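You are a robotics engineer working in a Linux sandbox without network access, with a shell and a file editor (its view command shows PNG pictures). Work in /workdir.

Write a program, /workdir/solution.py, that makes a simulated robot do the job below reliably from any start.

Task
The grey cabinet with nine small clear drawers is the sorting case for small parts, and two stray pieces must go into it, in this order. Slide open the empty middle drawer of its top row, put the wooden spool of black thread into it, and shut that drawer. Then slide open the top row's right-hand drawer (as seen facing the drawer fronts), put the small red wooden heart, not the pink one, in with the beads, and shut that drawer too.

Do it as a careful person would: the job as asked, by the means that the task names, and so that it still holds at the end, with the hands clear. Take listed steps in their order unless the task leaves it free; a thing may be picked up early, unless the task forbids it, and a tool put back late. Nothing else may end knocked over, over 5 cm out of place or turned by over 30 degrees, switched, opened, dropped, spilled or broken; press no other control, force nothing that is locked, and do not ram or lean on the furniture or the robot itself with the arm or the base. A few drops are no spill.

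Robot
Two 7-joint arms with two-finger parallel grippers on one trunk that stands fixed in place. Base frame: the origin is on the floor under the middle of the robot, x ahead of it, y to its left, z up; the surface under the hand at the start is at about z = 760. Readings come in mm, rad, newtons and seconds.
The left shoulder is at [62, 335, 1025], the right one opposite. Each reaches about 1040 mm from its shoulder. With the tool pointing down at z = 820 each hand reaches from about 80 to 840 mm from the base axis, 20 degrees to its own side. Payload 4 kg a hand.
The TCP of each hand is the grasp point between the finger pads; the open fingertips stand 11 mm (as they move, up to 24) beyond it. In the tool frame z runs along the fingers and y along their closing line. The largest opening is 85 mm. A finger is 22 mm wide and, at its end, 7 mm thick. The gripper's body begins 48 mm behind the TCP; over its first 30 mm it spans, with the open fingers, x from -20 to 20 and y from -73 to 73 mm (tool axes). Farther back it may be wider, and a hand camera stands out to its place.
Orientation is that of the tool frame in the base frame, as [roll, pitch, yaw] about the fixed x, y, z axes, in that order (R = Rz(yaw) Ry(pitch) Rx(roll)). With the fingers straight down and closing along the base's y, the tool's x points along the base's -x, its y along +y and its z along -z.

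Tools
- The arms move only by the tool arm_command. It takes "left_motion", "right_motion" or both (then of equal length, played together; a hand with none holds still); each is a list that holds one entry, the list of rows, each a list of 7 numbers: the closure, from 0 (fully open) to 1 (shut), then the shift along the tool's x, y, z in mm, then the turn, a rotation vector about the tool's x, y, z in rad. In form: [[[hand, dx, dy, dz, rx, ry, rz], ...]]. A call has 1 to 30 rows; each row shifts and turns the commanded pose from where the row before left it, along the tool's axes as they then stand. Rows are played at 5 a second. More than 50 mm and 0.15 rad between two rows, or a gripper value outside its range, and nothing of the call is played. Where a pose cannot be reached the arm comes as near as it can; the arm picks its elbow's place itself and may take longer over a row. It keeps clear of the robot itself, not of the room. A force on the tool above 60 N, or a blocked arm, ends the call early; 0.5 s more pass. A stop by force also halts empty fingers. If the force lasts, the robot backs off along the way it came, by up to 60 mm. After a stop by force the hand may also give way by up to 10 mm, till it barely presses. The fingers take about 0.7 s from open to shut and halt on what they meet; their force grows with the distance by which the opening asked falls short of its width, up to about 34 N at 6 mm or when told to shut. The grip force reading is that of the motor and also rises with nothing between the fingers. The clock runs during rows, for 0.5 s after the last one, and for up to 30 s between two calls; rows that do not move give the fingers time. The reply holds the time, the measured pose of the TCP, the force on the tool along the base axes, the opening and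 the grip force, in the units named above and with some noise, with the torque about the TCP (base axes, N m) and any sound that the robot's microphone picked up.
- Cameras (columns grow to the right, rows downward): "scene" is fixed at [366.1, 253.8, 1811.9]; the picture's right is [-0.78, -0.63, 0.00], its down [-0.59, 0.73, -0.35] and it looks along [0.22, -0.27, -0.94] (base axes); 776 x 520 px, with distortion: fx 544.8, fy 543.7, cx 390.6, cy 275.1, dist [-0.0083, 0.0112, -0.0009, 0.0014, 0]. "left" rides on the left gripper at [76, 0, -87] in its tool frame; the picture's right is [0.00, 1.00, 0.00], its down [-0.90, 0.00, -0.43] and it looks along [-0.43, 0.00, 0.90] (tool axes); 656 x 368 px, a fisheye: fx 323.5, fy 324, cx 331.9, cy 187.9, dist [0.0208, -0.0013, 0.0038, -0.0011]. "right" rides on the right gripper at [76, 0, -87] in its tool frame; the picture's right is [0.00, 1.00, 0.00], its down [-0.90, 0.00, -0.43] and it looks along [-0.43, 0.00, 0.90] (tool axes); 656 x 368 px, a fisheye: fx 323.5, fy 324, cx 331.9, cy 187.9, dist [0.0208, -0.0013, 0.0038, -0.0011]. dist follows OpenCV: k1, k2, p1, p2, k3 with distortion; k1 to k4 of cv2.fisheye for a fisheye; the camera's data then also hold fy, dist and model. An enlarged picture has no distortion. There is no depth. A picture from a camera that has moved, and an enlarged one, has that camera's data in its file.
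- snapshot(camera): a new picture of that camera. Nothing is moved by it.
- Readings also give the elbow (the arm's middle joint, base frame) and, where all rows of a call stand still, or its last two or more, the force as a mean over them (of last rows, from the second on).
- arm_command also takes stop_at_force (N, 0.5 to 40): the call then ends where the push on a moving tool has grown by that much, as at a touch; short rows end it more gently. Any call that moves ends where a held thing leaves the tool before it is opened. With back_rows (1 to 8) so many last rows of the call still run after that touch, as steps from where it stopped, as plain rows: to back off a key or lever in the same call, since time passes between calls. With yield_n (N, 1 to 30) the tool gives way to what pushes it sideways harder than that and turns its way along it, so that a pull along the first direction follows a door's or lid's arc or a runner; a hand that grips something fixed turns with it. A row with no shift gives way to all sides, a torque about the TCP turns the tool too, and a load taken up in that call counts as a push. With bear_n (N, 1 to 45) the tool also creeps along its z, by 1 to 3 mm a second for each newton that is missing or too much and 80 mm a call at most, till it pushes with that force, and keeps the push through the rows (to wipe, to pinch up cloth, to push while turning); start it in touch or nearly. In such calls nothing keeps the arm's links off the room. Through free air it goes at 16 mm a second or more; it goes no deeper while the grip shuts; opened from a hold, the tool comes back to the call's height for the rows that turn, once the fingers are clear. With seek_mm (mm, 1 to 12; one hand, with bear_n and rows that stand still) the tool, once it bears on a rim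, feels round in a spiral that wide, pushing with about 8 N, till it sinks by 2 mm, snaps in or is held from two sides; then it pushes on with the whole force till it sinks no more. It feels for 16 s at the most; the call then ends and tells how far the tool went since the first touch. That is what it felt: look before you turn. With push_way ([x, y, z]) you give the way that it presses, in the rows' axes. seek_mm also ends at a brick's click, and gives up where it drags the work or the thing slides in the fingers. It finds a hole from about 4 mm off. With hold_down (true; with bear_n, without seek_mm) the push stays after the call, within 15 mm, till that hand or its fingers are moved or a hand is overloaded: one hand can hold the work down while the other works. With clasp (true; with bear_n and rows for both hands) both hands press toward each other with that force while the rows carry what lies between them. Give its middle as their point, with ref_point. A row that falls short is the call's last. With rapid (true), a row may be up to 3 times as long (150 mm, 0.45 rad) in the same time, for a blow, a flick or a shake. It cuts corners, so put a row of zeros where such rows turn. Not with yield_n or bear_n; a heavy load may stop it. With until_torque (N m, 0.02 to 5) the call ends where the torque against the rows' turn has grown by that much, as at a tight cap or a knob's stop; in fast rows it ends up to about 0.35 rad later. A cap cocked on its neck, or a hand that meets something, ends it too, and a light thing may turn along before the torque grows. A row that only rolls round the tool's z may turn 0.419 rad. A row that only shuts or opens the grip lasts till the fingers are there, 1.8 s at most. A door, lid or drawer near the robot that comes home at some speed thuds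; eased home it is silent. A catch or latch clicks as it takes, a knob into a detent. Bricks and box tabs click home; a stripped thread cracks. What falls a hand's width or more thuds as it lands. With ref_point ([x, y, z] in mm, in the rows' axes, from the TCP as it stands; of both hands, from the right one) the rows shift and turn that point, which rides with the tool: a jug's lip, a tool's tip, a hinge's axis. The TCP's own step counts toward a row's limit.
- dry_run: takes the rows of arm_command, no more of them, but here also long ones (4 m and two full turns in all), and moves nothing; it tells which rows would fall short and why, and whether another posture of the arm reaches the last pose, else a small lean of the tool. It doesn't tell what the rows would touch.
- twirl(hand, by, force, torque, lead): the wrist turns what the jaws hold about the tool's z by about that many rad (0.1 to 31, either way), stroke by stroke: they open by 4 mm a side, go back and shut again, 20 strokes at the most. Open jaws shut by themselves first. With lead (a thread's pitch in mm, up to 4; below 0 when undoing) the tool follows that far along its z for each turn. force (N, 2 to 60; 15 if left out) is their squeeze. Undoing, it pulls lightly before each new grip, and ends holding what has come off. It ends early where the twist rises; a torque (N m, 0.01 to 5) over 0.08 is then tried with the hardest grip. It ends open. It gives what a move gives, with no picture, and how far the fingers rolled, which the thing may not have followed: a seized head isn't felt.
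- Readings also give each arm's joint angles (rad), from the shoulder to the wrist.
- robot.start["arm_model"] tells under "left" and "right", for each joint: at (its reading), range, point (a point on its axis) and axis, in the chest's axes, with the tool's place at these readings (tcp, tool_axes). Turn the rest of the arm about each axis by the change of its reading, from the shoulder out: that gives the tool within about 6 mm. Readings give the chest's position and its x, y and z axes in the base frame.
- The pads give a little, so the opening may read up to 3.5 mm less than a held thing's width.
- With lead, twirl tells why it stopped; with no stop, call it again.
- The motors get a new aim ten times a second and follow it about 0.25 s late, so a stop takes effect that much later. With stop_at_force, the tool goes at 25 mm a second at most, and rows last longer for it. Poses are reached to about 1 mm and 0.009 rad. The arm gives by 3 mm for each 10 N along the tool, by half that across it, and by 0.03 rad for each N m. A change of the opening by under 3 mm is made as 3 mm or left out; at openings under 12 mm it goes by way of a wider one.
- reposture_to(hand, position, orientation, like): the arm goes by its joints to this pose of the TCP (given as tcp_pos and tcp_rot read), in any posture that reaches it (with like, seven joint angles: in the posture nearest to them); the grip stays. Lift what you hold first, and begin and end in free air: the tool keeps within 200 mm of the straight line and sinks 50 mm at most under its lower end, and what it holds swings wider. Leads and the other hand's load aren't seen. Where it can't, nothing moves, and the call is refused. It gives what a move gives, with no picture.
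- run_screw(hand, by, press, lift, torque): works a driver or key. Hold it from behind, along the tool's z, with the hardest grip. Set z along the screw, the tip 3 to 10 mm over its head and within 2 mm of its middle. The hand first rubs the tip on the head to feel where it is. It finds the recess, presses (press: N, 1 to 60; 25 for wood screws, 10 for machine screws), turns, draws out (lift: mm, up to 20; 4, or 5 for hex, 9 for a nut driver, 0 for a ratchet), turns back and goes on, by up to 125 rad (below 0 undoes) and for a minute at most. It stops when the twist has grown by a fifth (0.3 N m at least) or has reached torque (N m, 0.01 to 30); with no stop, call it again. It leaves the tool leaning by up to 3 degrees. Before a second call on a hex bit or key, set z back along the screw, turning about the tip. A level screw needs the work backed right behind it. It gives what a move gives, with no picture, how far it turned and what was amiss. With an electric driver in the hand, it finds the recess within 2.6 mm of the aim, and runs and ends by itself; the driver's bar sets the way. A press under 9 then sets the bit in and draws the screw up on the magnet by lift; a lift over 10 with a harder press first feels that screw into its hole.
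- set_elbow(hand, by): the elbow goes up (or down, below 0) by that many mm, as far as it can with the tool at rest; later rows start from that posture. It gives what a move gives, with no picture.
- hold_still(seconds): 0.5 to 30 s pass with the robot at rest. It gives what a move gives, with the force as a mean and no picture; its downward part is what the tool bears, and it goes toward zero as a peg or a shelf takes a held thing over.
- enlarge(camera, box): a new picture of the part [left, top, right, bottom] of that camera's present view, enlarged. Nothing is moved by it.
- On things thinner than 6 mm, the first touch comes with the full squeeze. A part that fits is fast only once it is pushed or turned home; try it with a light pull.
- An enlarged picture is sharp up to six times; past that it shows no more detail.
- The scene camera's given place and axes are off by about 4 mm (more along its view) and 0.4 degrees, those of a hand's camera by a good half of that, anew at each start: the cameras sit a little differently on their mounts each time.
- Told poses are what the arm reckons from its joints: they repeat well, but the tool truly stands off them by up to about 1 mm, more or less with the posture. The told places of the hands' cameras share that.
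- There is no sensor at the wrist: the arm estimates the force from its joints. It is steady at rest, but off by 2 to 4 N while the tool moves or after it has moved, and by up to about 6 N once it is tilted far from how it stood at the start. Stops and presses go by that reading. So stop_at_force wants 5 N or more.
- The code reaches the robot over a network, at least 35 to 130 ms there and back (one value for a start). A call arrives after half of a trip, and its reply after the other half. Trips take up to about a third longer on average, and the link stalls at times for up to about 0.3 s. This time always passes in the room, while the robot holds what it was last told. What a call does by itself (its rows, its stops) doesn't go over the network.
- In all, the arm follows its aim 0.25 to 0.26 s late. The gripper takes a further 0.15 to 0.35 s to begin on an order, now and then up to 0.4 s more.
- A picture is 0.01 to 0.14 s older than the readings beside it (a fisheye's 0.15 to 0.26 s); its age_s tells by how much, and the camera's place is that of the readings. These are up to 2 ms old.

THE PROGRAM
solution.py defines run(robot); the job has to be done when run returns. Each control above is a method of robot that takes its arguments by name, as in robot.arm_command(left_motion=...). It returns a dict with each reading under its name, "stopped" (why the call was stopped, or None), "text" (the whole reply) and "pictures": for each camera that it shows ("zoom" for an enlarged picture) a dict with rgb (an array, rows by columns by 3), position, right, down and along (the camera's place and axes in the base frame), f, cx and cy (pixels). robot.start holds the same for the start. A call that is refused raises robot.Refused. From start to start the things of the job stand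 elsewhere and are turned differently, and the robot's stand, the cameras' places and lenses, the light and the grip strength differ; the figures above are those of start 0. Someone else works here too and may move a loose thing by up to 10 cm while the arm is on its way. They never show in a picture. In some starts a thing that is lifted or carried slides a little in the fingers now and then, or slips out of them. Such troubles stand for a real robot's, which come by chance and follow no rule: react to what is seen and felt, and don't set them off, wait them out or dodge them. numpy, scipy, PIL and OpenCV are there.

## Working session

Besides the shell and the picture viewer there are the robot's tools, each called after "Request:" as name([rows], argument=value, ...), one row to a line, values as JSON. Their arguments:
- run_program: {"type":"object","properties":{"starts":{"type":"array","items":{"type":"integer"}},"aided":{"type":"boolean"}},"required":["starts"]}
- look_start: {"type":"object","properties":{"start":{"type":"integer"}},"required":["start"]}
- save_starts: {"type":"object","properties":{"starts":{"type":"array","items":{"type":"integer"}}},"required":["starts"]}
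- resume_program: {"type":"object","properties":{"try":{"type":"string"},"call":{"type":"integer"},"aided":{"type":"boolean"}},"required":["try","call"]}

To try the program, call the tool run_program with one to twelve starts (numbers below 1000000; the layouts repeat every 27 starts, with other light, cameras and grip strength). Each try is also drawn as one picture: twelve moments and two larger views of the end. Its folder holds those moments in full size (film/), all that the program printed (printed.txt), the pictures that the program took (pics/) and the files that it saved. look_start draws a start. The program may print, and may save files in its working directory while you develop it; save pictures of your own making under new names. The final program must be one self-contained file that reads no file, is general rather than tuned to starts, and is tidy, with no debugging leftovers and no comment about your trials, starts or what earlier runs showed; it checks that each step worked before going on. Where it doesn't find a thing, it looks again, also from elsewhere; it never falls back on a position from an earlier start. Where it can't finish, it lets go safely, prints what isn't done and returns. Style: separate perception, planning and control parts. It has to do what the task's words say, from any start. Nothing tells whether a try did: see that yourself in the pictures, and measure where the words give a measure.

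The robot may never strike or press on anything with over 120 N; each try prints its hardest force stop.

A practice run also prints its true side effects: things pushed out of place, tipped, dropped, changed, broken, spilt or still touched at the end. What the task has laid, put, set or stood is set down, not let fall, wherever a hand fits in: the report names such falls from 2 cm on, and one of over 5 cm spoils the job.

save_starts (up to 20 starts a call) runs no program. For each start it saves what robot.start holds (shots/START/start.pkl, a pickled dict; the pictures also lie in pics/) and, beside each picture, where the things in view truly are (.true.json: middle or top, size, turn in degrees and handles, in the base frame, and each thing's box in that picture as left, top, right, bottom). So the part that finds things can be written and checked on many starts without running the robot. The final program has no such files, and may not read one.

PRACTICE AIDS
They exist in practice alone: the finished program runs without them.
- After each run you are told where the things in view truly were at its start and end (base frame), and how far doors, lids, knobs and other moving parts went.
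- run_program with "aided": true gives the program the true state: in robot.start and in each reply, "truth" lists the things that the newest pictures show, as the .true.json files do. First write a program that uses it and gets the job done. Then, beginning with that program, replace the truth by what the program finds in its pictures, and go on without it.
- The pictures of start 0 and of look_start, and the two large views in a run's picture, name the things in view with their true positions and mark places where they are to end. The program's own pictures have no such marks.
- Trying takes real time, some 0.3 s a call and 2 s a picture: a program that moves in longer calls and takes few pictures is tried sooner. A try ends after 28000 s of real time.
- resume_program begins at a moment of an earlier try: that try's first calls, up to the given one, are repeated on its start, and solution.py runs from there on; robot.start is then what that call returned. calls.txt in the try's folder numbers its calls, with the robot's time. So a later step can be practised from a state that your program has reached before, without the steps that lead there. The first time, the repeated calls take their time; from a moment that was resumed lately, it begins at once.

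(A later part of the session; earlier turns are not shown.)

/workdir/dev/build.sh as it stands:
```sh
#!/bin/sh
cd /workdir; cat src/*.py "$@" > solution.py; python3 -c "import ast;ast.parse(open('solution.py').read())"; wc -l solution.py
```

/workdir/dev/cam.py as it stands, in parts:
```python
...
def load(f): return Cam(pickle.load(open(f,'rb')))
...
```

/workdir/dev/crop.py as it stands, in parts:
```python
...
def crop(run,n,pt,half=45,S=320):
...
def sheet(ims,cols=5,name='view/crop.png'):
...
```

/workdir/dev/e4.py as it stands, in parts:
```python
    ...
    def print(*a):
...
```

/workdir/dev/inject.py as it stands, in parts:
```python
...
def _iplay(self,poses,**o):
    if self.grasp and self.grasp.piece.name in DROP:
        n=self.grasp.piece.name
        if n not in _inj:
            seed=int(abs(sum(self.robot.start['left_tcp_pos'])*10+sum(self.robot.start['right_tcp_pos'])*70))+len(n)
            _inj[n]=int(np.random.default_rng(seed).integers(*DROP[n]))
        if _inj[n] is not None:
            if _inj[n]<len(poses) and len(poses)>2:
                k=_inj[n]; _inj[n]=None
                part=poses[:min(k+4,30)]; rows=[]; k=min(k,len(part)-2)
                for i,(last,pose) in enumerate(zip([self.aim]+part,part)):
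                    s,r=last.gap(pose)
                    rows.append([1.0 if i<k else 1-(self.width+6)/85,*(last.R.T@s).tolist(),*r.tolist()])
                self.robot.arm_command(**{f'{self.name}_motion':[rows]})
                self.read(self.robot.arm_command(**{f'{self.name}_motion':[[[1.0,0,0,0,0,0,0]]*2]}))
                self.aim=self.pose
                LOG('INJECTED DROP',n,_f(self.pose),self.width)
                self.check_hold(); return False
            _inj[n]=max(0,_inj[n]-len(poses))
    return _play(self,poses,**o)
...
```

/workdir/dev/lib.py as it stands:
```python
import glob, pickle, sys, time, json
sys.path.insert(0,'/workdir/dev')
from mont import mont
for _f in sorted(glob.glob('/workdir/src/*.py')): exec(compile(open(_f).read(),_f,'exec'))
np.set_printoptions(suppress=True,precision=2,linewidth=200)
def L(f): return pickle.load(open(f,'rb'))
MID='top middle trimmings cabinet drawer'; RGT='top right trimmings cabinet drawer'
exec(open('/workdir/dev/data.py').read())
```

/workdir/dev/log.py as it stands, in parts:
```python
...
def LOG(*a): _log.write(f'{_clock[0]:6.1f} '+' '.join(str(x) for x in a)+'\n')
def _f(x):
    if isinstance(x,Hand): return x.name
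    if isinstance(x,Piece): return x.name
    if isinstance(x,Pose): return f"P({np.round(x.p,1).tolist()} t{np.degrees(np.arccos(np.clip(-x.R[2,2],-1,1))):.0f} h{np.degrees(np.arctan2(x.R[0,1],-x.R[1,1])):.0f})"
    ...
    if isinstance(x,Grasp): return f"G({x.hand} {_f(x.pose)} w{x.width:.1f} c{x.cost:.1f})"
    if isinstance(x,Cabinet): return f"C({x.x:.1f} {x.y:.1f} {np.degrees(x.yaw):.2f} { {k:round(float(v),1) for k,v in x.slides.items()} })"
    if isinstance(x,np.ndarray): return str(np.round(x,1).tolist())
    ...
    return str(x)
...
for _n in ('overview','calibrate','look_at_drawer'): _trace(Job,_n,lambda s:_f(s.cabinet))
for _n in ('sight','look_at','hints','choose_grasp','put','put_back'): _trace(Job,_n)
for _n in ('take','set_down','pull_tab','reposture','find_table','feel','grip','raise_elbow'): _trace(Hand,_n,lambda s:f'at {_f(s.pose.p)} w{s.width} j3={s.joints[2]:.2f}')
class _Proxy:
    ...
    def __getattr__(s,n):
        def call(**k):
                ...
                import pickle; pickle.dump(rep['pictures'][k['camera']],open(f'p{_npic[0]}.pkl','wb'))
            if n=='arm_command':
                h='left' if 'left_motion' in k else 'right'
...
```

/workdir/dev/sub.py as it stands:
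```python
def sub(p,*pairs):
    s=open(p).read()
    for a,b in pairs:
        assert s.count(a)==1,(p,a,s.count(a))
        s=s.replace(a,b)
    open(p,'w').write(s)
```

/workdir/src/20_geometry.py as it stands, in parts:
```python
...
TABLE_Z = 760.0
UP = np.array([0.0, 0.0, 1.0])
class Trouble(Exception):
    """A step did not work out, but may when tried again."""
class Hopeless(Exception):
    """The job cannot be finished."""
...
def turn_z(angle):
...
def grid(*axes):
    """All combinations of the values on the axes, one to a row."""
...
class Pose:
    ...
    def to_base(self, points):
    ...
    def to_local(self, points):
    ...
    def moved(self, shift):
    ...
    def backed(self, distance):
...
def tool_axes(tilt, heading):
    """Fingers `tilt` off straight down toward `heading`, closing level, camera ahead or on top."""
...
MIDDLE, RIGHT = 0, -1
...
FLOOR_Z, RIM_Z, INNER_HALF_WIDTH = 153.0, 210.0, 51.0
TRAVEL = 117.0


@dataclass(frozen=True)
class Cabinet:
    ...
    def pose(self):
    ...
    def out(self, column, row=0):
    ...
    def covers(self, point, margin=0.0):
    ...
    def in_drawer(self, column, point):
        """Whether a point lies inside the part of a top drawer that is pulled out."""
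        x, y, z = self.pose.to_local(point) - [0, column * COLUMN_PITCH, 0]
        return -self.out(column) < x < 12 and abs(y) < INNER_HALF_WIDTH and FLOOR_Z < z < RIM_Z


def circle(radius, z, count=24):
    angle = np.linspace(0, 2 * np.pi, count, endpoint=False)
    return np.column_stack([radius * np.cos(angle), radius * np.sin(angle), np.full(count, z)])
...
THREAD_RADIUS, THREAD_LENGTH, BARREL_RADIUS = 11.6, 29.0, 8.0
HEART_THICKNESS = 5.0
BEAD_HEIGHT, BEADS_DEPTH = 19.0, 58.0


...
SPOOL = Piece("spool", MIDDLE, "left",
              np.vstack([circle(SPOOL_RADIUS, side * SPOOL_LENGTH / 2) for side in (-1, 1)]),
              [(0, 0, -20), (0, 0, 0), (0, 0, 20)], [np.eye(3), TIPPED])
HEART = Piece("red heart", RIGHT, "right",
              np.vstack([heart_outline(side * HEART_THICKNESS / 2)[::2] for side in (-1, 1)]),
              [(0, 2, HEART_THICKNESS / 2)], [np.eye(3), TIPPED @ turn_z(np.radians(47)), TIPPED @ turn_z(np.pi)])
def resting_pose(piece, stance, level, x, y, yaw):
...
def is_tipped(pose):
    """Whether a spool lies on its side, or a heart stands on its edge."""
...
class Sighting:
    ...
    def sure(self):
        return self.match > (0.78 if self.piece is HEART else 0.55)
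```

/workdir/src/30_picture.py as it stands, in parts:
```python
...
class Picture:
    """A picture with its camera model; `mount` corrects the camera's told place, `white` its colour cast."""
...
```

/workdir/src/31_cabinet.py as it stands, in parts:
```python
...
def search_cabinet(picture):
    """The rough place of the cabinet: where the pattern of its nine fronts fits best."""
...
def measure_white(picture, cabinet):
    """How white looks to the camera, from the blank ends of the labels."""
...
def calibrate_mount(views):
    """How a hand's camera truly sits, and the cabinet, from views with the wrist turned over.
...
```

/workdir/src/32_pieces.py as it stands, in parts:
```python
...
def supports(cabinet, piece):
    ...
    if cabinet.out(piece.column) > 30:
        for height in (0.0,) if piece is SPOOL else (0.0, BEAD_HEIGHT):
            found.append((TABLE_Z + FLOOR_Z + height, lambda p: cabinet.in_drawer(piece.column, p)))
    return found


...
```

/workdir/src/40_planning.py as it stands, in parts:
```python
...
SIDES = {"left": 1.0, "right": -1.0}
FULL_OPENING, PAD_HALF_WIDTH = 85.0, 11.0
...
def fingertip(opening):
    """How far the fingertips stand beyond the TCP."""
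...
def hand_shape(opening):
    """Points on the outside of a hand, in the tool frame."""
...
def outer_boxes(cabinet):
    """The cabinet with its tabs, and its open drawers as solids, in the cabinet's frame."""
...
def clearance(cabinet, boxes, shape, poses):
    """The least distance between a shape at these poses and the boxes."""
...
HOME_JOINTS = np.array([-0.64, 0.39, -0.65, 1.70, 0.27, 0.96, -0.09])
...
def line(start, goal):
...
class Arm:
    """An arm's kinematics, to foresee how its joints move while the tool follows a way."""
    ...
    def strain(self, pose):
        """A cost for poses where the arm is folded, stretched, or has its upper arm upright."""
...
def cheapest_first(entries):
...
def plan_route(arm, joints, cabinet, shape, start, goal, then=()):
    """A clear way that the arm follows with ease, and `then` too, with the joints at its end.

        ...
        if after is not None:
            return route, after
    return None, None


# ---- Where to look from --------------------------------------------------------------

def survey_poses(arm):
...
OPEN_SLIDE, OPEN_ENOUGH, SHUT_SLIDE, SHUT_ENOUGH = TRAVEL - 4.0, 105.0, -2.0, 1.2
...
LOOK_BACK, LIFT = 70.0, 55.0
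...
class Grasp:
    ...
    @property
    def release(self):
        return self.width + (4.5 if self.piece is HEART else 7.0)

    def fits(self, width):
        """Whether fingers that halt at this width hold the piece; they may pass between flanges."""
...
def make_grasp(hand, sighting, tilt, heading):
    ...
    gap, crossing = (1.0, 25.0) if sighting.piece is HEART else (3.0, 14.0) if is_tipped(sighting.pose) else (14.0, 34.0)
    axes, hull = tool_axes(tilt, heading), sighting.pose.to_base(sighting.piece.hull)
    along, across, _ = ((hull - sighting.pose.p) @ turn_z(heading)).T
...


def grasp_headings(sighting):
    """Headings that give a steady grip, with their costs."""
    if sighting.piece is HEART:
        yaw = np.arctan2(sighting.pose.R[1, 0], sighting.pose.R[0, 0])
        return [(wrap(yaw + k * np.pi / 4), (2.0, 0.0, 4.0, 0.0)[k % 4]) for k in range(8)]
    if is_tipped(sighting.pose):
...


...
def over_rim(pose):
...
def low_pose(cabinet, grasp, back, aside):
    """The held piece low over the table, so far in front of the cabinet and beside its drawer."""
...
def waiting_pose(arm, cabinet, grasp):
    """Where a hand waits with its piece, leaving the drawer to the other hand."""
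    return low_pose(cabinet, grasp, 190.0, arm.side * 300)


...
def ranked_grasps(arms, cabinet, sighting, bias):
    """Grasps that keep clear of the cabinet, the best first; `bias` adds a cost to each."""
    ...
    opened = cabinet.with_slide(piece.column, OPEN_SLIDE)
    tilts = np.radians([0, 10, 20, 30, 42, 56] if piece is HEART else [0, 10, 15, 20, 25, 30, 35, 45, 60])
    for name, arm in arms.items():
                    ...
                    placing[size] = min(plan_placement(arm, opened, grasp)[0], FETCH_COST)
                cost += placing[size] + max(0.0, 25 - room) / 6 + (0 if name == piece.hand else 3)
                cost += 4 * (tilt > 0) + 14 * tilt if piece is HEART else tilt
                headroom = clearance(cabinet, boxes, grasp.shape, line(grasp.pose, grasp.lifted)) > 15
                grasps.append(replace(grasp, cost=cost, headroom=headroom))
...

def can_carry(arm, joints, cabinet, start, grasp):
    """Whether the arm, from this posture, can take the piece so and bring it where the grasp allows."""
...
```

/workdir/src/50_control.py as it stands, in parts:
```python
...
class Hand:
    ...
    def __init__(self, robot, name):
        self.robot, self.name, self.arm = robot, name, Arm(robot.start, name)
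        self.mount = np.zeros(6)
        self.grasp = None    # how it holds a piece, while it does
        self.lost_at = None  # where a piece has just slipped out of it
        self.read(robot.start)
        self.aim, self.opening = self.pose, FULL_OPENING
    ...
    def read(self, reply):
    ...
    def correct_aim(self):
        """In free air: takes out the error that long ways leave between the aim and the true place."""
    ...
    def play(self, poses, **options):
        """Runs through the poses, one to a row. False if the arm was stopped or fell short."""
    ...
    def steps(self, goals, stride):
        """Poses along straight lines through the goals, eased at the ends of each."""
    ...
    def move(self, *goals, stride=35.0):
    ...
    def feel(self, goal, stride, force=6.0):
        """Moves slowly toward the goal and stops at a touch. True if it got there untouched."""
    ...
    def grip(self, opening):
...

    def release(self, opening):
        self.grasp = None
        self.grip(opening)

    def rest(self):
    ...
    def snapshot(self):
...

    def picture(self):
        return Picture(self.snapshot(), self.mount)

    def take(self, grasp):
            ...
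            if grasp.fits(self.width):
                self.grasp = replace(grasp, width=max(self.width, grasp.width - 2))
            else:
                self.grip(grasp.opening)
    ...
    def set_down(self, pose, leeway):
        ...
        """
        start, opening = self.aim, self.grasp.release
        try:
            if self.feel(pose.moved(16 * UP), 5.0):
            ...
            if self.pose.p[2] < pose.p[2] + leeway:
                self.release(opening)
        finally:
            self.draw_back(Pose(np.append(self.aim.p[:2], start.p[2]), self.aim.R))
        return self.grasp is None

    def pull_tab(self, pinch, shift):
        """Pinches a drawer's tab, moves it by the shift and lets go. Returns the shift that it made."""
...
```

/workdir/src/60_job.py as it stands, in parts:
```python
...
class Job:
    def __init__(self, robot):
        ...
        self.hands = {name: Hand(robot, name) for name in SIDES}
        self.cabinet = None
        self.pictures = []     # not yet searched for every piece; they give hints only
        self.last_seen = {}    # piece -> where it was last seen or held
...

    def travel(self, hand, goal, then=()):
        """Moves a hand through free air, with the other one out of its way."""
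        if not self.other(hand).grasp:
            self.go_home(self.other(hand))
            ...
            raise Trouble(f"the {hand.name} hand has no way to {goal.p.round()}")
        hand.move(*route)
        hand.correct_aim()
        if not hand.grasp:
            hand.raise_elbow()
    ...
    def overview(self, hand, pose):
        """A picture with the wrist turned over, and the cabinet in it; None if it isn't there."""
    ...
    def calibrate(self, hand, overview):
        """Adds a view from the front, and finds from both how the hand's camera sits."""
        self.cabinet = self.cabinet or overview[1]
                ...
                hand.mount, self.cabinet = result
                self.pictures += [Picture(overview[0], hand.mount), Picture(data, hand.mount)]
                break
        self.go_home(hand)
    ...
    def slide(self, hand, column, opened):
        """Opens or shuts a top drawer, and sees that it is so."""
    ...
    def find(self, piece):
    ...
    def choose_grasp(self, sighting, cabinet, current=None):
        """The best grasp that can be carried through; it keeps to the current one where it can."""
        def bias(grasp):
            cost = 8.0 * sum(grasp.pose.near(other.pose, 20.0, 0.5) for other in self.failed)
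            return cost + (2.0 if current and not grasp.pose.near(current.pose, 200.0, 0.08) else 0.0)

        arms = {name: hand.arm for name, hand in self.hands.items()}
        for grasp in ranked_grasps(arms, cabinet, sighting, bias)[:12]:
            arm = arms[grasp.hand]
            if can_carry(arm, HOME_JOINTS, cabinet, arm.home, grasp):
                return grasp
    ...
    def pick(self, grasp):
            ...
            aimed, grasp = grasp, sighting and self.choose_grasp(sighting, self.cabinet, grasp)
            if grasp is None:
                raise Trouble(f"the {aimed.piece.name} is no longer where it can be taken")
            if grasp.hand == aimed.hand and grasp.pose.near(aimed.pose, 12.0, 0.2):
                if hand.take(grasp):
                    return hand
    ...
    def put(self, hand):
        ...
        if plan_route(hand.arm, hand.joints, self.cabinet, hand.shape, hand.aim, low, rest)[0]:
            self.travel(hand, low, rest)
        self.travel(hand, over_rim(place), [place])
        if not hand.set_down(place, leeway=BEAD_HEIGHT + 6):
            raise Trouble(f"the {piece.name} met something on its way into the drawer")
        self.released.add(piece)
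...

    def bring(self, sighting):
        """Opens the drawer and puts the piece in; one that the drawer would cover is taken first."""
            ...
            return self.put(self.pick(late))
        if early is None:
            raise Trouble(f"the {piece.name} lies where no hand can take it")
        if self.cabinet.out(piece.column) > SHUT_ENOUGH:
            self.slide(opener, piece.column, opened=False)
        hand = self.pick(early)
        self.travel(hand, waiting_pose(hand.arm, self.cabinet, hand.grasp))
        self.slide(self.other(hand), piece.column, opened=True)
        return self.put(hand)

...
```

```bash
cd /workdir; python3 - <<'E'
import sys; sys.path.insert(0,'dev')
from sub import sub
sub('src/20_geometry.py',
('''        return -self.out(column) < x < 12 and abs(y) < INNER_HALF_WIDTH and FLOOR_Z < z < RIM_Z
''','''        return -self.out(column) < x < 12 and abs(y) < INNER_HALF_WIDTH and FLOOR_Z < z < RIM_Z

    def among_beads(self, point):
        return self.in_drawer(RIGHT, point) and self.pose.to_local(point)[0] < BEADS_DEPTH - self.out(RIGHT)
'''),
('''TRAVEL = 117.0
''','''TRAVEL = 117.0
BEAD_HEIGHT, BEADS_DEPTH = 19.0, 58.0  # they lie at the front of the top right drawer
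'''),
('''HEART_THICKNESS = 5.0
BEAD_HEIGHT, BEADS_DEPTH = 19.0, 58.0
''','''HEART_THICKNESS = 5.0
'''),
('''        return self.match > (0.78 if self.piece is HEART else 0.55)
''','''        return self.match > (0.55 if self.piece is SPOOL else 0.72 if is_tipped(self.pose) else 0.78)
'''))
sub('src/32_pieces.py',
('''        for height in (0.0,) if piece is SPOOL else (0.0, BEAD_HEIGHT):
            found.append((TABLE_Z + FLOOR_Z + height, lambda p: cabinet.in_drawer(piece.column, p)))
''','''        found.append((TABLE_Z + FLOOR_Z, lambda p: cabinet.in_drawer(piece.column, p) and not cabinet.among_beads(p)))
        if piece is HEART:
            found.append((TABLE_Z + FLOOR_Z + BEAD_HEIGHT, cabinet.among_beads))
'''))
sub('src/40_planning.py',
('''    if sighting.piece is HEART:
        yaw = np.arctan2(sighting.pose.R[1, 0], sighting.pose.R[0, 0])
''','''    if sighting.piece is HEART and is_tipped(sighting.pose):
        return []
    if sighting.piece is HEART:  # best with a flat side on one pad, worst across its widest
        yaw = np.arctan2(sighting.pose.R[1, 0], sighting.pose.R[0, 0])
'''),
('''np.radians([0, 10, 20, 30, 42, 56] if piece is HEART else''','''np.radians([0] if piece is HEART else'''),
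('''                cost += placing[size] + max(0.0, 25 - room) / 6 + (0 if name == piece.hand else 3)
                cost += 4 * (tilt > 0) + 14 * tilt if piece is HEART else tilt
''','''                cost += placing[size] + tilt + max(0.0, 25 - room) / 6 + (0 if name == piece.hand else 3)
'''),
('''    return low_pose(cabinet, grasp, 190.0, arm.side * 300)''','''    return low_pose(cabinet, grasp, 225.0, arm.side * 300)'''))
open('src/40_planning.py','a').write('''

# ---- Drawing the heart to where it can be taken --------------------------------------

@dataclass(frozen=True)
class Stroke:
    """Shut fingertips come down on the heart and draw it over the table."""
    hand: str
    above: Pose   # just over its top
    lowest: Pose  # straight below that, on the table
    shift: np.ndarray

    @property
    def start(self):
        return self.above.backed(LOOK_BACK)


def plan_stroke(arms, cabinet, sighting):
    """A stroke that brings the heart into the open, and lays it flat if it is on edge; or None."""
    boxes, shape = outer_boxes(cabinet), hand_shape(0.0)
    hull = sighting.pose.to_base(HEART.hull)
    top = hull[hull[:, 2] > hull[:, 2].max() - 1].mean(0)
    x, y, _ = cabinet.pose.to_local(top)
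    shift = cabinet.pose.R @ [(min(-140.0, x - 45) if x > -220 else x + 45) - x, np.clip(y, -330, 250) - y, 0.0]
    strokes = []
    for tilt, heading in np.radians(grid([15, 30, 45, 56], np.arange(-90, 91, 15))):
        axes = tool_axes(tilt, heading)
        edge = axes @ [-PAD_HALF_WIDTH, 0.0, fingertip(0.0)] + 3 * turn_z(heading)[:, 0]
        above, lowest = (Pose(np.append(top[:2], z) - edge, axes) for z in (top[2] + 6, TABLE_Z))
        way = line(above.backed(LOOK_BACK), above) + line(lowest, lowest.moved(shift))
        room = clearance(cabinet, boxes, shape, way)
        if room > 2:
            strokes += [(arm.strain(lowest) + tilt + 0.6 * abs(heading) + max(0.0, 20 - room) / 3
                         - arm.side * top[1] / 100, Stroke(name, above, lowest, shift)) for name, arm in arms.items()]
    for stroke in cheapest_first(strokes)[:12]:
        arm, way = arms[stroke.hand], [stroke.above, stroke.lowest, stroke.lowest.moved(shift)]
        if plan_route(arm, HOME_JOINTS, cabinet, shape, arm.home, stroke.start, way)[0]:
            return stroke
    return None
''')
sub('src/50_control.py',
('''        self.mount = np.zeros(6)
        self.grasp = None    # how it holds a piece, while it does
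        self.lost_at = None  # where a piece has just slipped out of it
''','''        self.mount, self.white = np.zeros(6), np.ones(3)
        self.grasp = None      # how it holds a piece, while it does
        self.held_width = 0.0  # the opening at which it took that piece
        self.lost_at = None    # where a piece has just slipped out of it
'''),
('''    def picture(self):
        return Picture(self.snapshot(), self.mount)
''','''    def picture(self, data=None):
        return Picture(data or self.snapshot(), self.mount, self.white)
'''),
('''                self.grasp = replace(grasp, width=max(self.width, grasp.width - 2))
''','''                self.grasp, self.held_width = replace(grasp, width=max(self.width, grasp.width - 2)), self.width
'''),
('''    def pull_tab(self''','''    def draw_out(self, stroke):
        """From the stroke's start: presses lightly on what the fingertips meet, and draws it along."""
        self.grip(0.0)
        self.move(stroke.start, stroke.above.backed(20), stride=15.0)
        if self.feel(stroke.above, 5.0) and not self.feel(stroke.lowest, 1.0, force=5.0):
            pressed = self.aim.moved(-2.5 * UP)
            self.play(self.steps([pressed], 2.0) + line(pressed, pressed.moved(stroke.shift), 8.0))
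            self.move(self.aim.moved(12 * UP), stride=6.0)
        self.move(self.aim.backed(LOOK_BACK), stride=15.0)

    def pull_tab(self'''))
sub('src/50_control.py',('''            self.play(self.steps([pressed], 2.0) + line(pressed, pressed.moved(stroke.shift), 8.0))
''','''            self.play(self.steps([pressed, pressed.moved(stroke.shift)], 7.0))
'''))
sub('src/60_job.py',
('''        self.cabinet = None
''','''        self.arms = {name: hand.arm for name, hand in self.hands.items()}
        self.cabinet = None
'''),
('''                self.pictures += [Picture(overview[0], hand.mount), Picture(data, hand.mount)]
''','''                hand.white = measure_white(hand.picture(data), self.cabinet)
                self.pictures += [hand.picture(overview[0]), hand.picture(data)]
'''),
('''"""Adds a view from the front, and finds from both how the hand's camera sits."""''','''"""Adds a view from the front, and finds how the hand's camera sits and how it sees white."""'''),
('''        arms = {name: hand.arm for name, hand in self.hands.items()}
        for grasp in ranked_grasps(arms, cabinet, sighting, bias)[:12]:
            arm = arms[grasp.hand]
''','''        for grasp in ranked_grasps(self.arms, cabinet, sighting, bias)[:12]:
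            arm = self.arms[grasp.hand]
'''),
('''            if grasp is None:
                raise Trouble(f"the {aimed.piece.name} is no longer where it can be taken")
''','''            if grasp is None:
                self.failed.append(aimed)
                raise Trouble(f"the {aimed.piece.name} is no longer seen where it can be taken")
'''),
('''            self.travel(hand, low, rest)
''','''            self.travel(hand, low, rest)
        if abs(hand.width - hand.held_width) > 0.6:
            raise Trouble(f"the {piece.name} has slid in the fingers and is taken anew")
'''),
('''        if early is None:
            raise Trouble(f"the {piece.name} lies where no hand can take it")
        if self.cabinet.out(piece.column) > SHUT_ENOUGH:
            self.slide(opener, piece.column, opened=False)
''','''        if self.cabinet.out(piece.column) > SHUT_ENOUGH:
            self.slide(opener, piece.column, opened=False)
        if early is None:
            self.draw_out(sighting)
            raise Trouble(f"the {piece.name} lay where no hand could take it")
'''),
('''    def bring(self, sighting):''','''    def draw_out(self, sighting):
        """Draws the heart over the table into the open."""
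        stroke = sighting.piece is HEART and plan_stroke(self.arms, self.cabinet, sighting)
        if not stroke:
            raise Hopeless(f"the {sighting.piece.name} lies out of reach")
        hand = self.hands[stroke.hand]
        self.travel(hand, stroke.start, [stroke.lowest, stroke.lowest.moved(stroke.shift)])
        self.last_seen[HEART] = sighting.pose.p + stroke.shift
        hand.draw_out(stroke)

    def bring(self, sighting):'''))
sub('dev/log.py',("'grip','raise_elbow')","'grip','draw_out')"),("'put','put_back')","'put','put_back','draw_out')"),
("    if isinstance(x,Cabinet)","    if isinstance(x,Stroke): return f'K({x.hand} {_f(x.above)} {_f(x.shift)})'\n    if isinstance(x,Cabinet)"))
E
cat > dev/t27.py <<'E'
# coverage: heart anywhere -> grasp (o open, s shut), stroke (k), nothing (.)
exec(open('/workdir/dev/lib.py').read())
st=L('shots/0/start.pkl'); arms={n:Arm(st,n) for n in SIDES}
cab=Cabinet(float(sys.argv[1]),float(sys.argv[2]),0.); rng=np.random.default_rng(1)
ys=[300,200,100,0,-100,-170,-196,-220,-260,-330,-420,-500]
print('     ',*[f'{y:5d}' for y in ys])
for x in [100,40,0,-15,-25,-45,-70,-90,-120,-200,-300,-340]:
    row=[]
    for y in ys:
        p=cab.pose.to_base([x,y,0])
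        if cab.covers(p,14): row.append('    #'); continue
        sg=Sighting(HEART,resting_pose(HEART,np.eye(3),TABLE_Z,p[0],p[1],rng.uniform(0,6.3)),TABLE_Z,1.)
        g=next((g for g in ranked_grasps(arms,cab,sg,lambda g:0)[:12] if can_carry(arms[g.hand],HOME_JOINTS,cab,arms[g.hand].home,g)),None)
        k=plan_stroke(arms,cab,sg)
        row.append(f"{(g.hand[0].upper() if g else '.')+(k.hand[0]+str(round(np.degrees(np.arccos(-k.above.R[2,2])))) if k else '...'):>5}")
    print(f'{x:5d}',*row,flush=True)
E
python3 dev/t27.py 830 -30 > /tmp/a.txt & python3 dev/t27.py 730 70; wait; cat /tmp/a.txt
```

```text
        300   200   100     0  -100  -170  -196  -220  -260  -330  -420  -500
  100  .l30  .l56     #     #     #     #  .r56  .r45  .r30  .r30  .r30  .r30
   40  Ll15  .l56     #     #     #     #  .r56  .r45  .r15  Rr15  Rr15  Rr15
    0  Ll15  .l56     #     #     #     #  .r56  .r45  Rr15  Rr15  Rr15  Rr15
  -15  Ll15  .l56  .l56  .l56  .r56  .r56  .r56  .r45  Rr15  Rr15  Rr15  Rr15
  -25  Ll15  .l45  .l56  .l56  .r56  .r56  .r45  .r45  Rr15  Rr15  Rr15  Rr15
  -45  Ll15  .l45  .l45  .l45  .r45  .r45  .r45  .r30  Rr15  Rr15  Rr15  Rr15
  -70  Ll15  Ll30  .l45  .l45  .r45  .r45  .r30  Rr30  Rr15  Rr15  Rr15  Rr15
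  -90  Ll15  Ll15  .l30  Rl30  Lr30  Rr30  Rr30  Rr15  Rr15  Rr15  Rr15  Rr15
 -120  Ll15  Ll15  Ll15  Rl15  Rr15  Rr15  Rr15  Rr15  Rr15  Rr15  Rr15  Rr15
 -200  Ll15  Ll15  Rl15  Rl15  Rr15  Rr15  Rr15  Rr15  Rr15  Rr15  Rr15  Rr15
 -300  Ll15  Rl15  Rl15  Rl15  Rr15  Rr15  Rr15  Rr15  Rr15  Rr15  Rr15  Rr15
 -340  Ll30  Rl15  Rl15  Rl15  Rr15  Rr15  Rr15  Rr15  Rr15  Rr15  Rr30  Rr15
        300   200   100     0  -100  -170  -196  -220  -260  -330  -420  -500
  100  .l45  .l56     #     #     #     #  .r56  .r56  .r45  .r45  .r45  .r45
   40  .l30  .l56     #     #     #     #  .r56  .r45  .r30  .r30  .r30  .r30
    0  .l30  .l56     #     #     #     #  .r56  .r45  .r30  .r30  .r30  .r30
  -15  .l30  .l56  .l56  .r56  .r56  .r56  .r56  .r45  .r30  .r30  .r30  .r30
  -25  .l15  .l45  .l56  .r56  .r56  .r56  .r45  .r45  .r15  .r15  .r15  .r30
  -45  .l15  .l45  .l45  .r45  .r45  .r45  .r45  .r30  .r15  .r15  .r15  .r15
  -70  Ll15  .l30  .l45  .r45  .r45  .r45  .r30  Rr30  Rr15  Rr15  Rr15  .r15
  -90  Ll15  Ll15  .l30  .r30  .r30  Rr30  Rr30  Rr15  Rr15  Rr15  Rr15  Rr15
 -120  Ll15  Ll15  Ll15  Rr15  Rr15  Rr15  Rr15  Rr15  Rr15  Rr15  Rr15  Rr15
 -200  Ll15  Ll15  Rl15  Rr15  Rr15  Rr15  Rr15  Rr15  Rr15  Rr15  Rr15  Rr15
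 -300  Ll15  Rl15  Rl15  Rr15  Rr15  Rr15  Rr15  Rr15  Rr15  Rr15  Rr15  Rr15
 -340  Ll15  Rl15  Rl15  Rr15  Rr15  Rr15  Rr15  Rr15  Rr15  Rr15  Rr15  Rr15
```

```bash
cd /workdir; python3 - <<'E'
import sys; sys.path.insert(0,'dev')
from sub import sub
sub('src/40_planning.py',
('# ---- Drawing the heart to where it can be taken --------------------------------------','# ---- Drawing a piece to where it can be taken ----------------------------------------'),
('come down on the heart and draw','come down on a piece and draw'),
('''    """A stroke that brings the heart into the open, and lays it flat if it is on edge; or None."""''','''    """A stroke that brings a piece into the open, and lays a heart on edge flat; or None."""'''),
('sighting.pose.to_base(HEART.hull)','sighting.pose.to_base(sighting.piece.hull)'))
sub('src/60_job.py',
('''        """Draws the heart over the table into the open."""
        stroke = sighting.piece is HEART and plan_stroke(self.arms, self.cabinet, sighting)
        if not stroke:
            raise Hopeless(f"the {sighting.piece.name} lies out of reach")
''','''        """Draws a piece over the table into the open."""
        stroke = plan_stroke(self.arms, self.cabinet, sighting)
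        if stroke is None:
            raise Trouble(f"the {sighting.piece.name} lies out of reach")
'''),
('self.last_seen[HEART] = sighting.pose.p + stroke.shift','self.last_seen[sighting.piece] = sighting.pose.p + stroke.shift'),
('''        for grasp in ranked_grasps(self.arms''','''        if sum(np.linalg.norm(grasp.pose.p - sighting.pose.p) < 40 for grasp in self.failed) >= 3:
            return None
        for grasp in ranked_grasps(self.arms'''),
('''        """The best grasp that can be carried through; it keeps to the current one where it can."""
''','''        """The best grasp that can be carried through; it keeps to the current one where it can.

        There is none at a place where several have failed.
        """
'''))
E
cat > dev/mkresume.py <<'E'
# usage: mkresume.py RUN TIME piece  -> dev/resume.py, prints the call number
exec(open('/workdir/dev/lib.py').read())
import re
run,T=sys.argv[1],float(sys.argv[2]); s=int(run.split('start')[1])
cal={}
for h,a,b in (('left',1,3),('right',2,4)):
    ds=[L(f'runs/{run}/p{n}.pkl') for n in (a,b)]
    m,c=calibrate_mount([(d,search_cabinet(Picture(d))) for d in ds]); cal[h]=(m.tolist(),measure_white(Picture(ds[1],m),c).tolist())
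for l in open(f'runs/{run}/log.txt'):
    if float(l.split()[0])>T: break
    m=re.findall(r'C\(([-\d.]+) ([-\d.]+) ([-\d.]+) (\{.*?\})\)',l)
    if m and 'look_at_drawer' in l: cab=m[-1]
st=L('shots/0/start.pkl')
call=[l for l in open(f'runs/{run}/calls.txt') if float(l.split()[1])<=T+0.01][-1]; print(call)
open('dev/resume.py','w').write(f'''

_survey=Job.survey
def _known(self):
    for h,(m,w) in {cal!r}.items(): self.hands[h].mount,self.hands[h].white=np.array(m),np.array(w)
    self.cabinet=Cabinet({cab[0]},{cab[1]},np.radians({cab[2]}),{cab[3]})
    for h in self.hands.values(): h.opening=min(h.width,84.0)
    self.last_seen[{sys.argv[3]}]=np.array({sys.argv[4]})
    if {sys.argv[3]} is HEART:
        stow,shut=self.stow,self.shut; self.stow=lambda p:p is HEART and stow(p); self.shut=lambda p:p is HEART and shut(p)
Job.survey=_known
_run2=run
def run(robot):
    for k,v in { {k:st[k] for k in ('arm_model','chest position','chest axes')}!r}.items(): robot.start.setdefault(k,v)
    _run2(robot)
''')
E
python3 dev/mkresume.py 017_start130 236.9 HEART '[608.,-229.,770.]'; dev/build.sh dev/log.py dev/resume.py; python3 dev/t14.py 0 27 | cut -d'|' -f2 | cut -c1-70
```

```text
109 236.9 s arm_command

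1550 solution.pyTraceback (most recent call last):
  File "/workdir/dev/t14.py", line 8, in <module>
    C=T[k]['centre']; sg=Sighting(pc,resting_pose(pc,False,TABLE_Z,C[0],C[1],rad(T[k]['yaw'])),TABLE_Z,1.)
                                     ~~~~~~~~~~~~^^^^^^^^^^^^^^^^^^^^^^^^^^^^^^^^^^^^^^^^^^^^^
  File "/workdir/src/20_geometry.py", line 165, in resting_pose
    return Pose(np.array([x, y, level - (piece.hull @ stance[2]).min()]), turn_z(yaw) @ stance)
                                                      ~~~~~~^^^
TypeError: 'bool' object is not subscriptable
```

Request:
resume_program(try="017_start130", call=109)

```text
start 130: the program ran to its end; ended at 293 s after 26 calls; force stops 0; side effects: motif was dropped, not set down; wooden heart was let fall 8 cm into its place; picture: runs/020_start130/film.png
truly, at the start (base frame, mm): top middle trimmings cabinet drawer middle [800.0, 20.0, 929.0], slid to 0.0 (shut 0.0, open 117.0); thread spool middle [570.0, -22.0, 781.0], turned -48.0 degrees; top right trimmings cabinet drawer middle [800.0, -96.0, 929.0], slid to 0.0 (shut 0.0, open 117.0); wooden heart middle [618.0, -294.0, 762.0], turned -66.0 degrees; top right trimmings cabinet drawer inside top [801.0, -96.0, 913.0], turned -90.0 degrees; wooden bead middle [750.0, -132.0, 922.0], turned -90.0 degrees
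truly, at the end (base frame, mm): top middle trimmings cabinet drawer middle [795.0, 16.0, 929.0], slid to 0.0 (shut 0.0, open 117.0); top right trimmings cabinet drawer middle [797.0, -100.0, 929.0], slid to 0.0 (shut 0.0, open 117.0); length of yarn middle [626.0, 347.0, 768.0]; wooden star middle [670.0, -416.0, 762.0], turned -65.0 degrees; wooden heart middle [665.0, -465.0, 762.0], turned -40.0 degrees; wooden star middle [671.0, -515.0, 762.0], turned -15.0 degrees; pearl flower middle [705.0, -316.0, 762.0], turned -22.0 degrees; pearl flower middle [705.0, -298.0, 762.0], turned -39.0 degrees; leaf-patterned jar middle [581.0, 651.0, 827.0], turned 90.0 degrees; pearl flower middle [705.0, -280.0, 762.0], turned -56.0 degrees; pearl flower middle [725.0, -316.0, 762.0], turned 63.0 degrees; pearl flower middle [725.0, -298.0, 762.0], turned 46.0 degrees; pearl flower middle [705.0, -262.0, 762.0], turned -73.0 degrees; pearl flower middle [725.0, -280.0, 762.0], turned 29.0 degrees; backing card middle [725.0, -280.0, 760.0], turned -90.0 degrees; pearl flower middle [745.0, -316.0, 762.0], turned 148.0 degrees
truly, parts that move: top middle trimmings cabinet drawer slides from 0 (shut) to 117 (open) mm: 0 at the start, 0 to 0 on the way, 0 at the end; top right trimmings cabinet drawer slides from 0 (shut) to 117 (open) mm: 0 at the start, 0 to 110.2 on the way, 0 at the end; middle right trimmings cabinet drawer slides from 0 (shut) to 117 (open) mm: 0 at the start, 0 to 0 on the way, 0 at the end; middle middle trimmings cabinet drawer slides from 0 (shut) to 117 (open) mm: 0 at the start, 0 to 0 on the way, 0 at the end
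Done: both pieces are in their drawers, and the drawers are shut.
```

```bash
cd /workdir; sed -i 's/resting_pose(pc,False,/resting_pose(pc,np.eye(3),/' dev/t14.py; cut -c1-170 runs/020_start130/log.txt | head -30; cat > /tmp/c.py <<'E'
exec(open('/workdir/dev/crop.py').read())
sheet([crop('020_start130',n,(690,-90,915),70,480) for n in (1,2)],2)
E
python3 /tmp/c.py
```

```text
 239.6     cmd left 2 [517.2, 398.9, 979.9] F [-1.4, -1.6, -0.9] w 85.2 [-0.843, 0.489, -0.986, 1.698, 0.483, 1.026, -0.283]
 239.6 grip left [85.0]  -> None at [517.2, 398.9, 979.9] w85.2 j3=-0.99
 240.5     cmd right 2 [688.6, -101.6, 1017.4] F [1.8, -4.0, 0.3] w 85.2 [0.504, 0.813, 0.375, 0.756, -0.227, 1.438, -0.253]
 240.5 grip right [85.0]  -> None at [688.6, -101.6, 1017.4] w85.2 j3=0.38
 244.3     cmd right 15 [569.6, -296.1, 945.6] F [1.5, -1.8, 2.8] w 85.2 [-0.785, 0.604, -0.684, 1.799, -0.48, 0.686, 1.635]
 245.3 look_at  [[608.0, -229.0, 770.0] 300.0]  -> pic1 
 245.3 sight  [red heart pic1]  -> None 
 248.8     cmd right 11 [612.1, -100.8, 1030.8] F [2.1, -1.8, -0.3] w 85.2 [1.26, 0.482, 1.005, 1.744, -0.258, 0.475, -0.26]
 251.7 look_at  [[672.2, -101.0, 923.0] 230.0]  -> pic2 
 251.7 sight  [red heart pic2]  -> S(red heart [717.6, -133.4, 915.5] m0.94) 
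 255.1     cmd right 6 [485.8, -101.1, 985.0] F [1.1, -1.2, 0.5] w 85.2 [1.88, 0.62, 1.335, 2.361, -0.49, -0.195, -0.33]
 259.0 look_at_drawer  [right -1]  -> pic3 C(727.2 15.4 0.20 {0: -0.3, -1: 110.1})
 260.7     cmd right 5 [566.7, -101.1, 949.8] F [-0.7, -0.2, 2.5] w 85.2 [1.175, 0.532, 0.572, 2.218, -0.866, -0.489, 0.178]
 263.1     cmd right 9 [596.0, -101.3, 945.0] F [0.1, -2.7, 2.0] w 85.2 [1.094, 0.572, 0.55, 2.152, -0.805, -0.461, 0.15]
 263.1 feel right [P([595.9, -101.1, 945.0] t58 h0) 5.0]  -> True at [596.0, -101.3, 945.0] w85.2 j3=0.55
 265.0     cmd right 2 [596.0, -100.5, 945.3] F [0.4, -0.8, 1.3] w 67.2 [1.089, 0.571, 0.545, 2.154, -0.796, -0.464, 0.147]
 265.0 grip right [0.0]  -> None at [596.0, -100.5, 945.3] w67.2 j3=0.55
 268.9     cmd right 17 [701.4, -100.6, 945.0] F [4.2, 0.0, 1.1] w 67.2 [0.89, 0.689, 0.525, 1.866, -0.703, -0.297, 0.152]
 270.3   STOP right None ['heard: click'] [706.5, -101.1, 944.9] F [-4.3, -2.9, 3.4] w 67.2
 270.3     cmd right 4 [706.5, -101.1, 944.9] F [-4.3, -2.9, 3.4] w 67.2 [0.869, 0.691, 0.511, 1.855, -0.684, -0.295, 0.15]
 272.5     cmd right 2 [706.3, -101.2, 944.9] F [1.1, -1.0, 1.1] w 85.2 [0.867, 0.691, 0.51, 1.857, -0.682, -0.295, 0.148]
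 272.5 grip right [85.0]  -> None at [706.3, -101.2, 944.9] w85.2 j3=0.51
 274.1     cmd right 5 [678.6, -101.1, 950.2] F [0.2, -2.2, 1.2] w 85.2 [0.939, 0.653, 0.545, 1.932, -0.723, -0.321, 0.157]
 274.1 pull_tab right [P([595.9, -101.1, 945.0] t58 h0) [112.1, 0.4, 0.0]]  -> [110.6, -0.0, -0.1] at [678.6, -101.1, 950.2] w85.2 j3=0.55
 275.7     cmd right 5 [596.0, -100.9, 985.7] F [0.0, 0.8, 1.4] w 85.2 [1.227, 0.501, 0.73, 2.122, -0.899, -0.33, 0.283]
 278.6 look_at_drawer  [right -1]  -> pic4 C(726.4 13.5 0.87 {0: -0.3, -1: -0.0})
 282.7     cmd right 11 [519.4, -400.0, 980.6] F [-0.2, -1.9, 0.9] w 85.2 [-0.881, 0.517, -1.058, 1.702, -2.606, -1.035, 2.819]
 293.0 reposture right [P([520.0, -400.0, 980.0] t10 h0) [-0.6, 0.4, -0.6, 1.7, 0.3, 1.0, -0.1]]  -> None at [520.5, -399.5, 980.4] w85.2 j3=-0.64
```

View /workdir/view/crop.png

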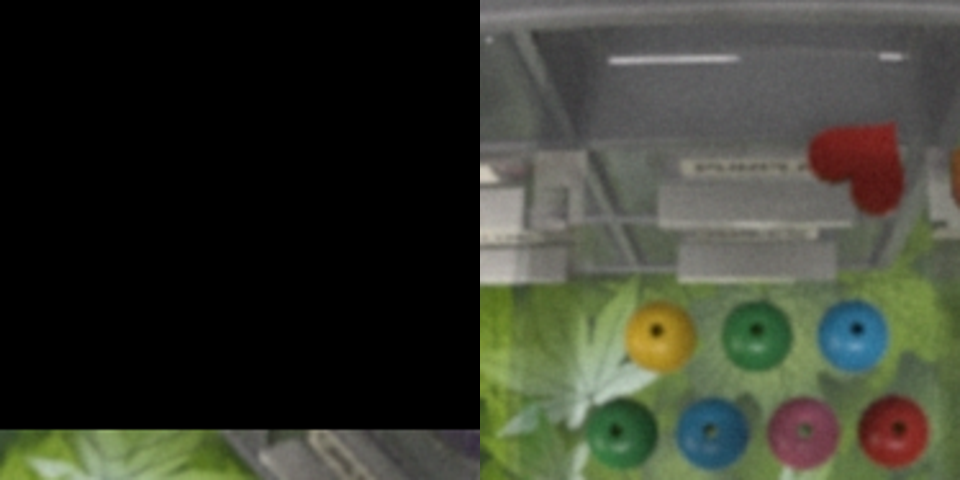

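```bash
cd /workdir; python3 - <<'E'
import sys; sys.path.insert(0,'dev')
from sub import sub
sub('src/60_job.py',
('''    def travel(self, hand, goal, then=()):
        """Moves a hand through free air, with the other one out of its way."""
''','''    def clear_way(self, hand, goal, then):
        """A route through free air, from which `then` can be followed; the other hand makes room."""
'''),
('''        hand.move(*route)
        hand.correct_aim()
''','''        return route

    def travel(self, hand, goal, then=()):
        hand.move(*self.clear_way(hand, goal, then))
        hand.correct_aim()
'''),
('''        self.travel(hand, over_rim(place), [place])
''','''        hand.move(*self.clear_way(hand, over_rim(place), [place]), place.moved(40 * UP))
        hand.correct_aim()
'''))
sub('src/50_control.py',
('''        start, opening = self.aim, self.grasp.release
''',''),
('''                self.release(opening)
''','''                self.release()
'''),
('''start.p[2]), self.aim.R))''','''over_rim(pose).p[2]), self.aim.R))'''),
('''    def release(self, opening):
        self.grasp = None
        self.grip(opening)
''','''    def release(self):
        opening, self.grasp = self.grasp.release, None
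        self.grip(opening)
'''))
sub('dev/log.py',("            if n=='arm_command':","            if n=='set_elbow': LOG('    elbow',k['hand'],rep[k['hand']+'_elbow'],rep[k['hand']+'_joint angles'])\n            if n=='arm_command':"))
E
cat > dev/shove.py <<'E'


# ---- dev only: skip the spool, and first shove the heart to an awkward place ----
_stow=Job.stow; _shut=Job.shut; _done=[]
def _sstow(self,piece):
    if piece is SPOOL: return
    if not _done:
        _done.append(1)
        s=self.find(HEART); x,y,_=self.cabinet.pose.to_local(s.pose.p)
        k=int(abs(sum(self.robot.start['left_tcp_pos'])*10))%4
        ways=[[(-17,-100)],[(-30,-150)],[(-60,-203),(-5,-203)],[(-60,-208),(45,-208)]][k]
        end=self.cabinet.pose.to_base([*ways[-1],2.5])
        st=plan_stroke({'right':self.arms['right']},self.cabinet,replace(s,pose=Pose(end,s.pose.R)))
        d=(s.pose.p-end)*[1,1,0]; st=replace(st,above=st.above.moved(d),lowest=st.lowest.moved(d))
        h=self.hands['right']; self.travel(h,st.start,[st.lowest]); h.grip(0.0); h.move(st.above.backed(20),stride=15.); h.feel(st.above,5.); h.feel(st.lowest,1.,force=5.)
        p=h.aim.moved(-2.5*UP); h.play(h.steps([p]+[p.moved((self.cabinet.pose.to_base([*w,0])-s.pose.p)*[1,1,0]) for w in ways],7.))
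        h.move(h.aim.moved(12*UP),stride=6.); h.move(h.aim.backed(70),stride=15.); h.grip(85.)
        LOG('INJECTED shove to',end.round()); self.last_seen[HEART]=end
    _stow(self,piece)
Job.stow=_sstow; Job.shut=lambda s,p: p is HEART and _shut(s,p)
E
dev/build.sh dev/log.py dev/shove.py; python3 - <<'E'
import pickle
for s in range(0,27): print(s,int(abs(sum(pickle.load(open(f'/workdir/shots/{s}/start.pkl','rb'))['left_tcp_pos'])*10))%4,end=' | ')
E
python3 dev/t14.py 0 27 | cut -d'|' -f2 | cut -c1-70
```

```text
1559 solution.py
0 2 | 1 0 | 2 3 | 3 3 | 4 1 | 5 3 | 6 2 | 7 3 | 8 0 | 9 3 | 10 2 | 11 0 | 12 2 | 13 0 | 14 3 | 15 2 | 16 0 | 17 3 | 18 1 | 19 0 | 20 3 | 21 3 | 22 2 | 23 1 | 24 0 | 25 1 | 26 2 |  red h -91,-228 shut #1 r t0 h-17 w29 pl t15 z943 c2.4 0.2s []
 red h -331,-155 open #0 r t0 h-27 w28 pl t10 z942 c2.5 0.1s []
 red h -229,-215 open #0 r t0 h-49 w28 pl t20 z945 c3.8 0.1s []
 red h -126,-254 open #0 r t0 h-142 w28 pl t20 z945 c2.5 0.1s []
 red h -194,-147 open #1 l t0 h-169 w28 pl t35 z953 c6.8 0.2s []
 red h -284,-265 open #0 r t0 h42 w28 pl t20 z945 c3.9 0.1s []
 red h -171,-308 open #0 r t0 h-25 w28 pl t10 z942 c2.0 0.1s [('r', -1
 red h -170,-149 shut #0 r t0 h30 w28 pl t20 z945 c2.5 0.1s []
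 red h -193,-283 open #0 r t0 h16 w28 pl t20 z945 c2.5 0.1s []
 red h -300,-252 open #0 r t0 h43 w28 pl t20 z945 c3.0 0.1s []
 red h -157,-268 open #0 r t0 h-38 w28 pl t10 z941 c1.9 0.1s []
 red h -267,-214 open #0 r t0 h-25 w28 pl t10 z942 c2.4 0.1s []
 red h -192,-312 open #0 r t0 h21 w28 pl t20 z945 c4.9 0.1s []
 red h -144,-288 open #0 r t0 h-17 w28 pl t15 z944 c2.0 0.1s []
 red h -246,-184 open #0 r t0 h-89 w28 pl t20 z945 c4.6 0.1s []
 red h -88,-288 open #0 r t0 h-14 w28 pl t20 z945 c3.2 0.1s []
 red h -104,-230 shut #0 r t0 h-81 w28 pl t20 z945 c3.0 0.1s []
 red h -136,-178 shut #0 r t0 h-77 w28 pl t20 z945 c3.8 0.1s []
 red h -291,-143 open #0 r t0 h-11 w28 pl t15 z944 c3.4 0.1s []
 red h -116,-342 open #0 r t0 h-22 w28 pl t15 z944 c3.1 0.1s []
 red h -185,-151 shut #0 r t0 h3 w28 pl t15 z944 c3.5 0.1s []
 red h -96,-255 open #0 r t0 h-86 w28 pl t20 z945 c3.0 0.1s []
 red h -113,-314 open #0 r t0 h-21 w28 pl t10 z942 c2.4 0.1s []
 red h -160,-217 shut #0 r t0 h-20 w28 pl t20 z945 c2.9 0.1s []
 red h -122,-222 shut #0 r t0 h-41 w28 pl t20 z945 c3.0 0.1s []
 red h -143,-262 open #0 r t0 h-8 w28 pl t20 z945 c5.5 0.1s []
 red h -341,-147 open #0 r t0 h29 w28 pl t20 z945 c4.6 0.1s []
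```

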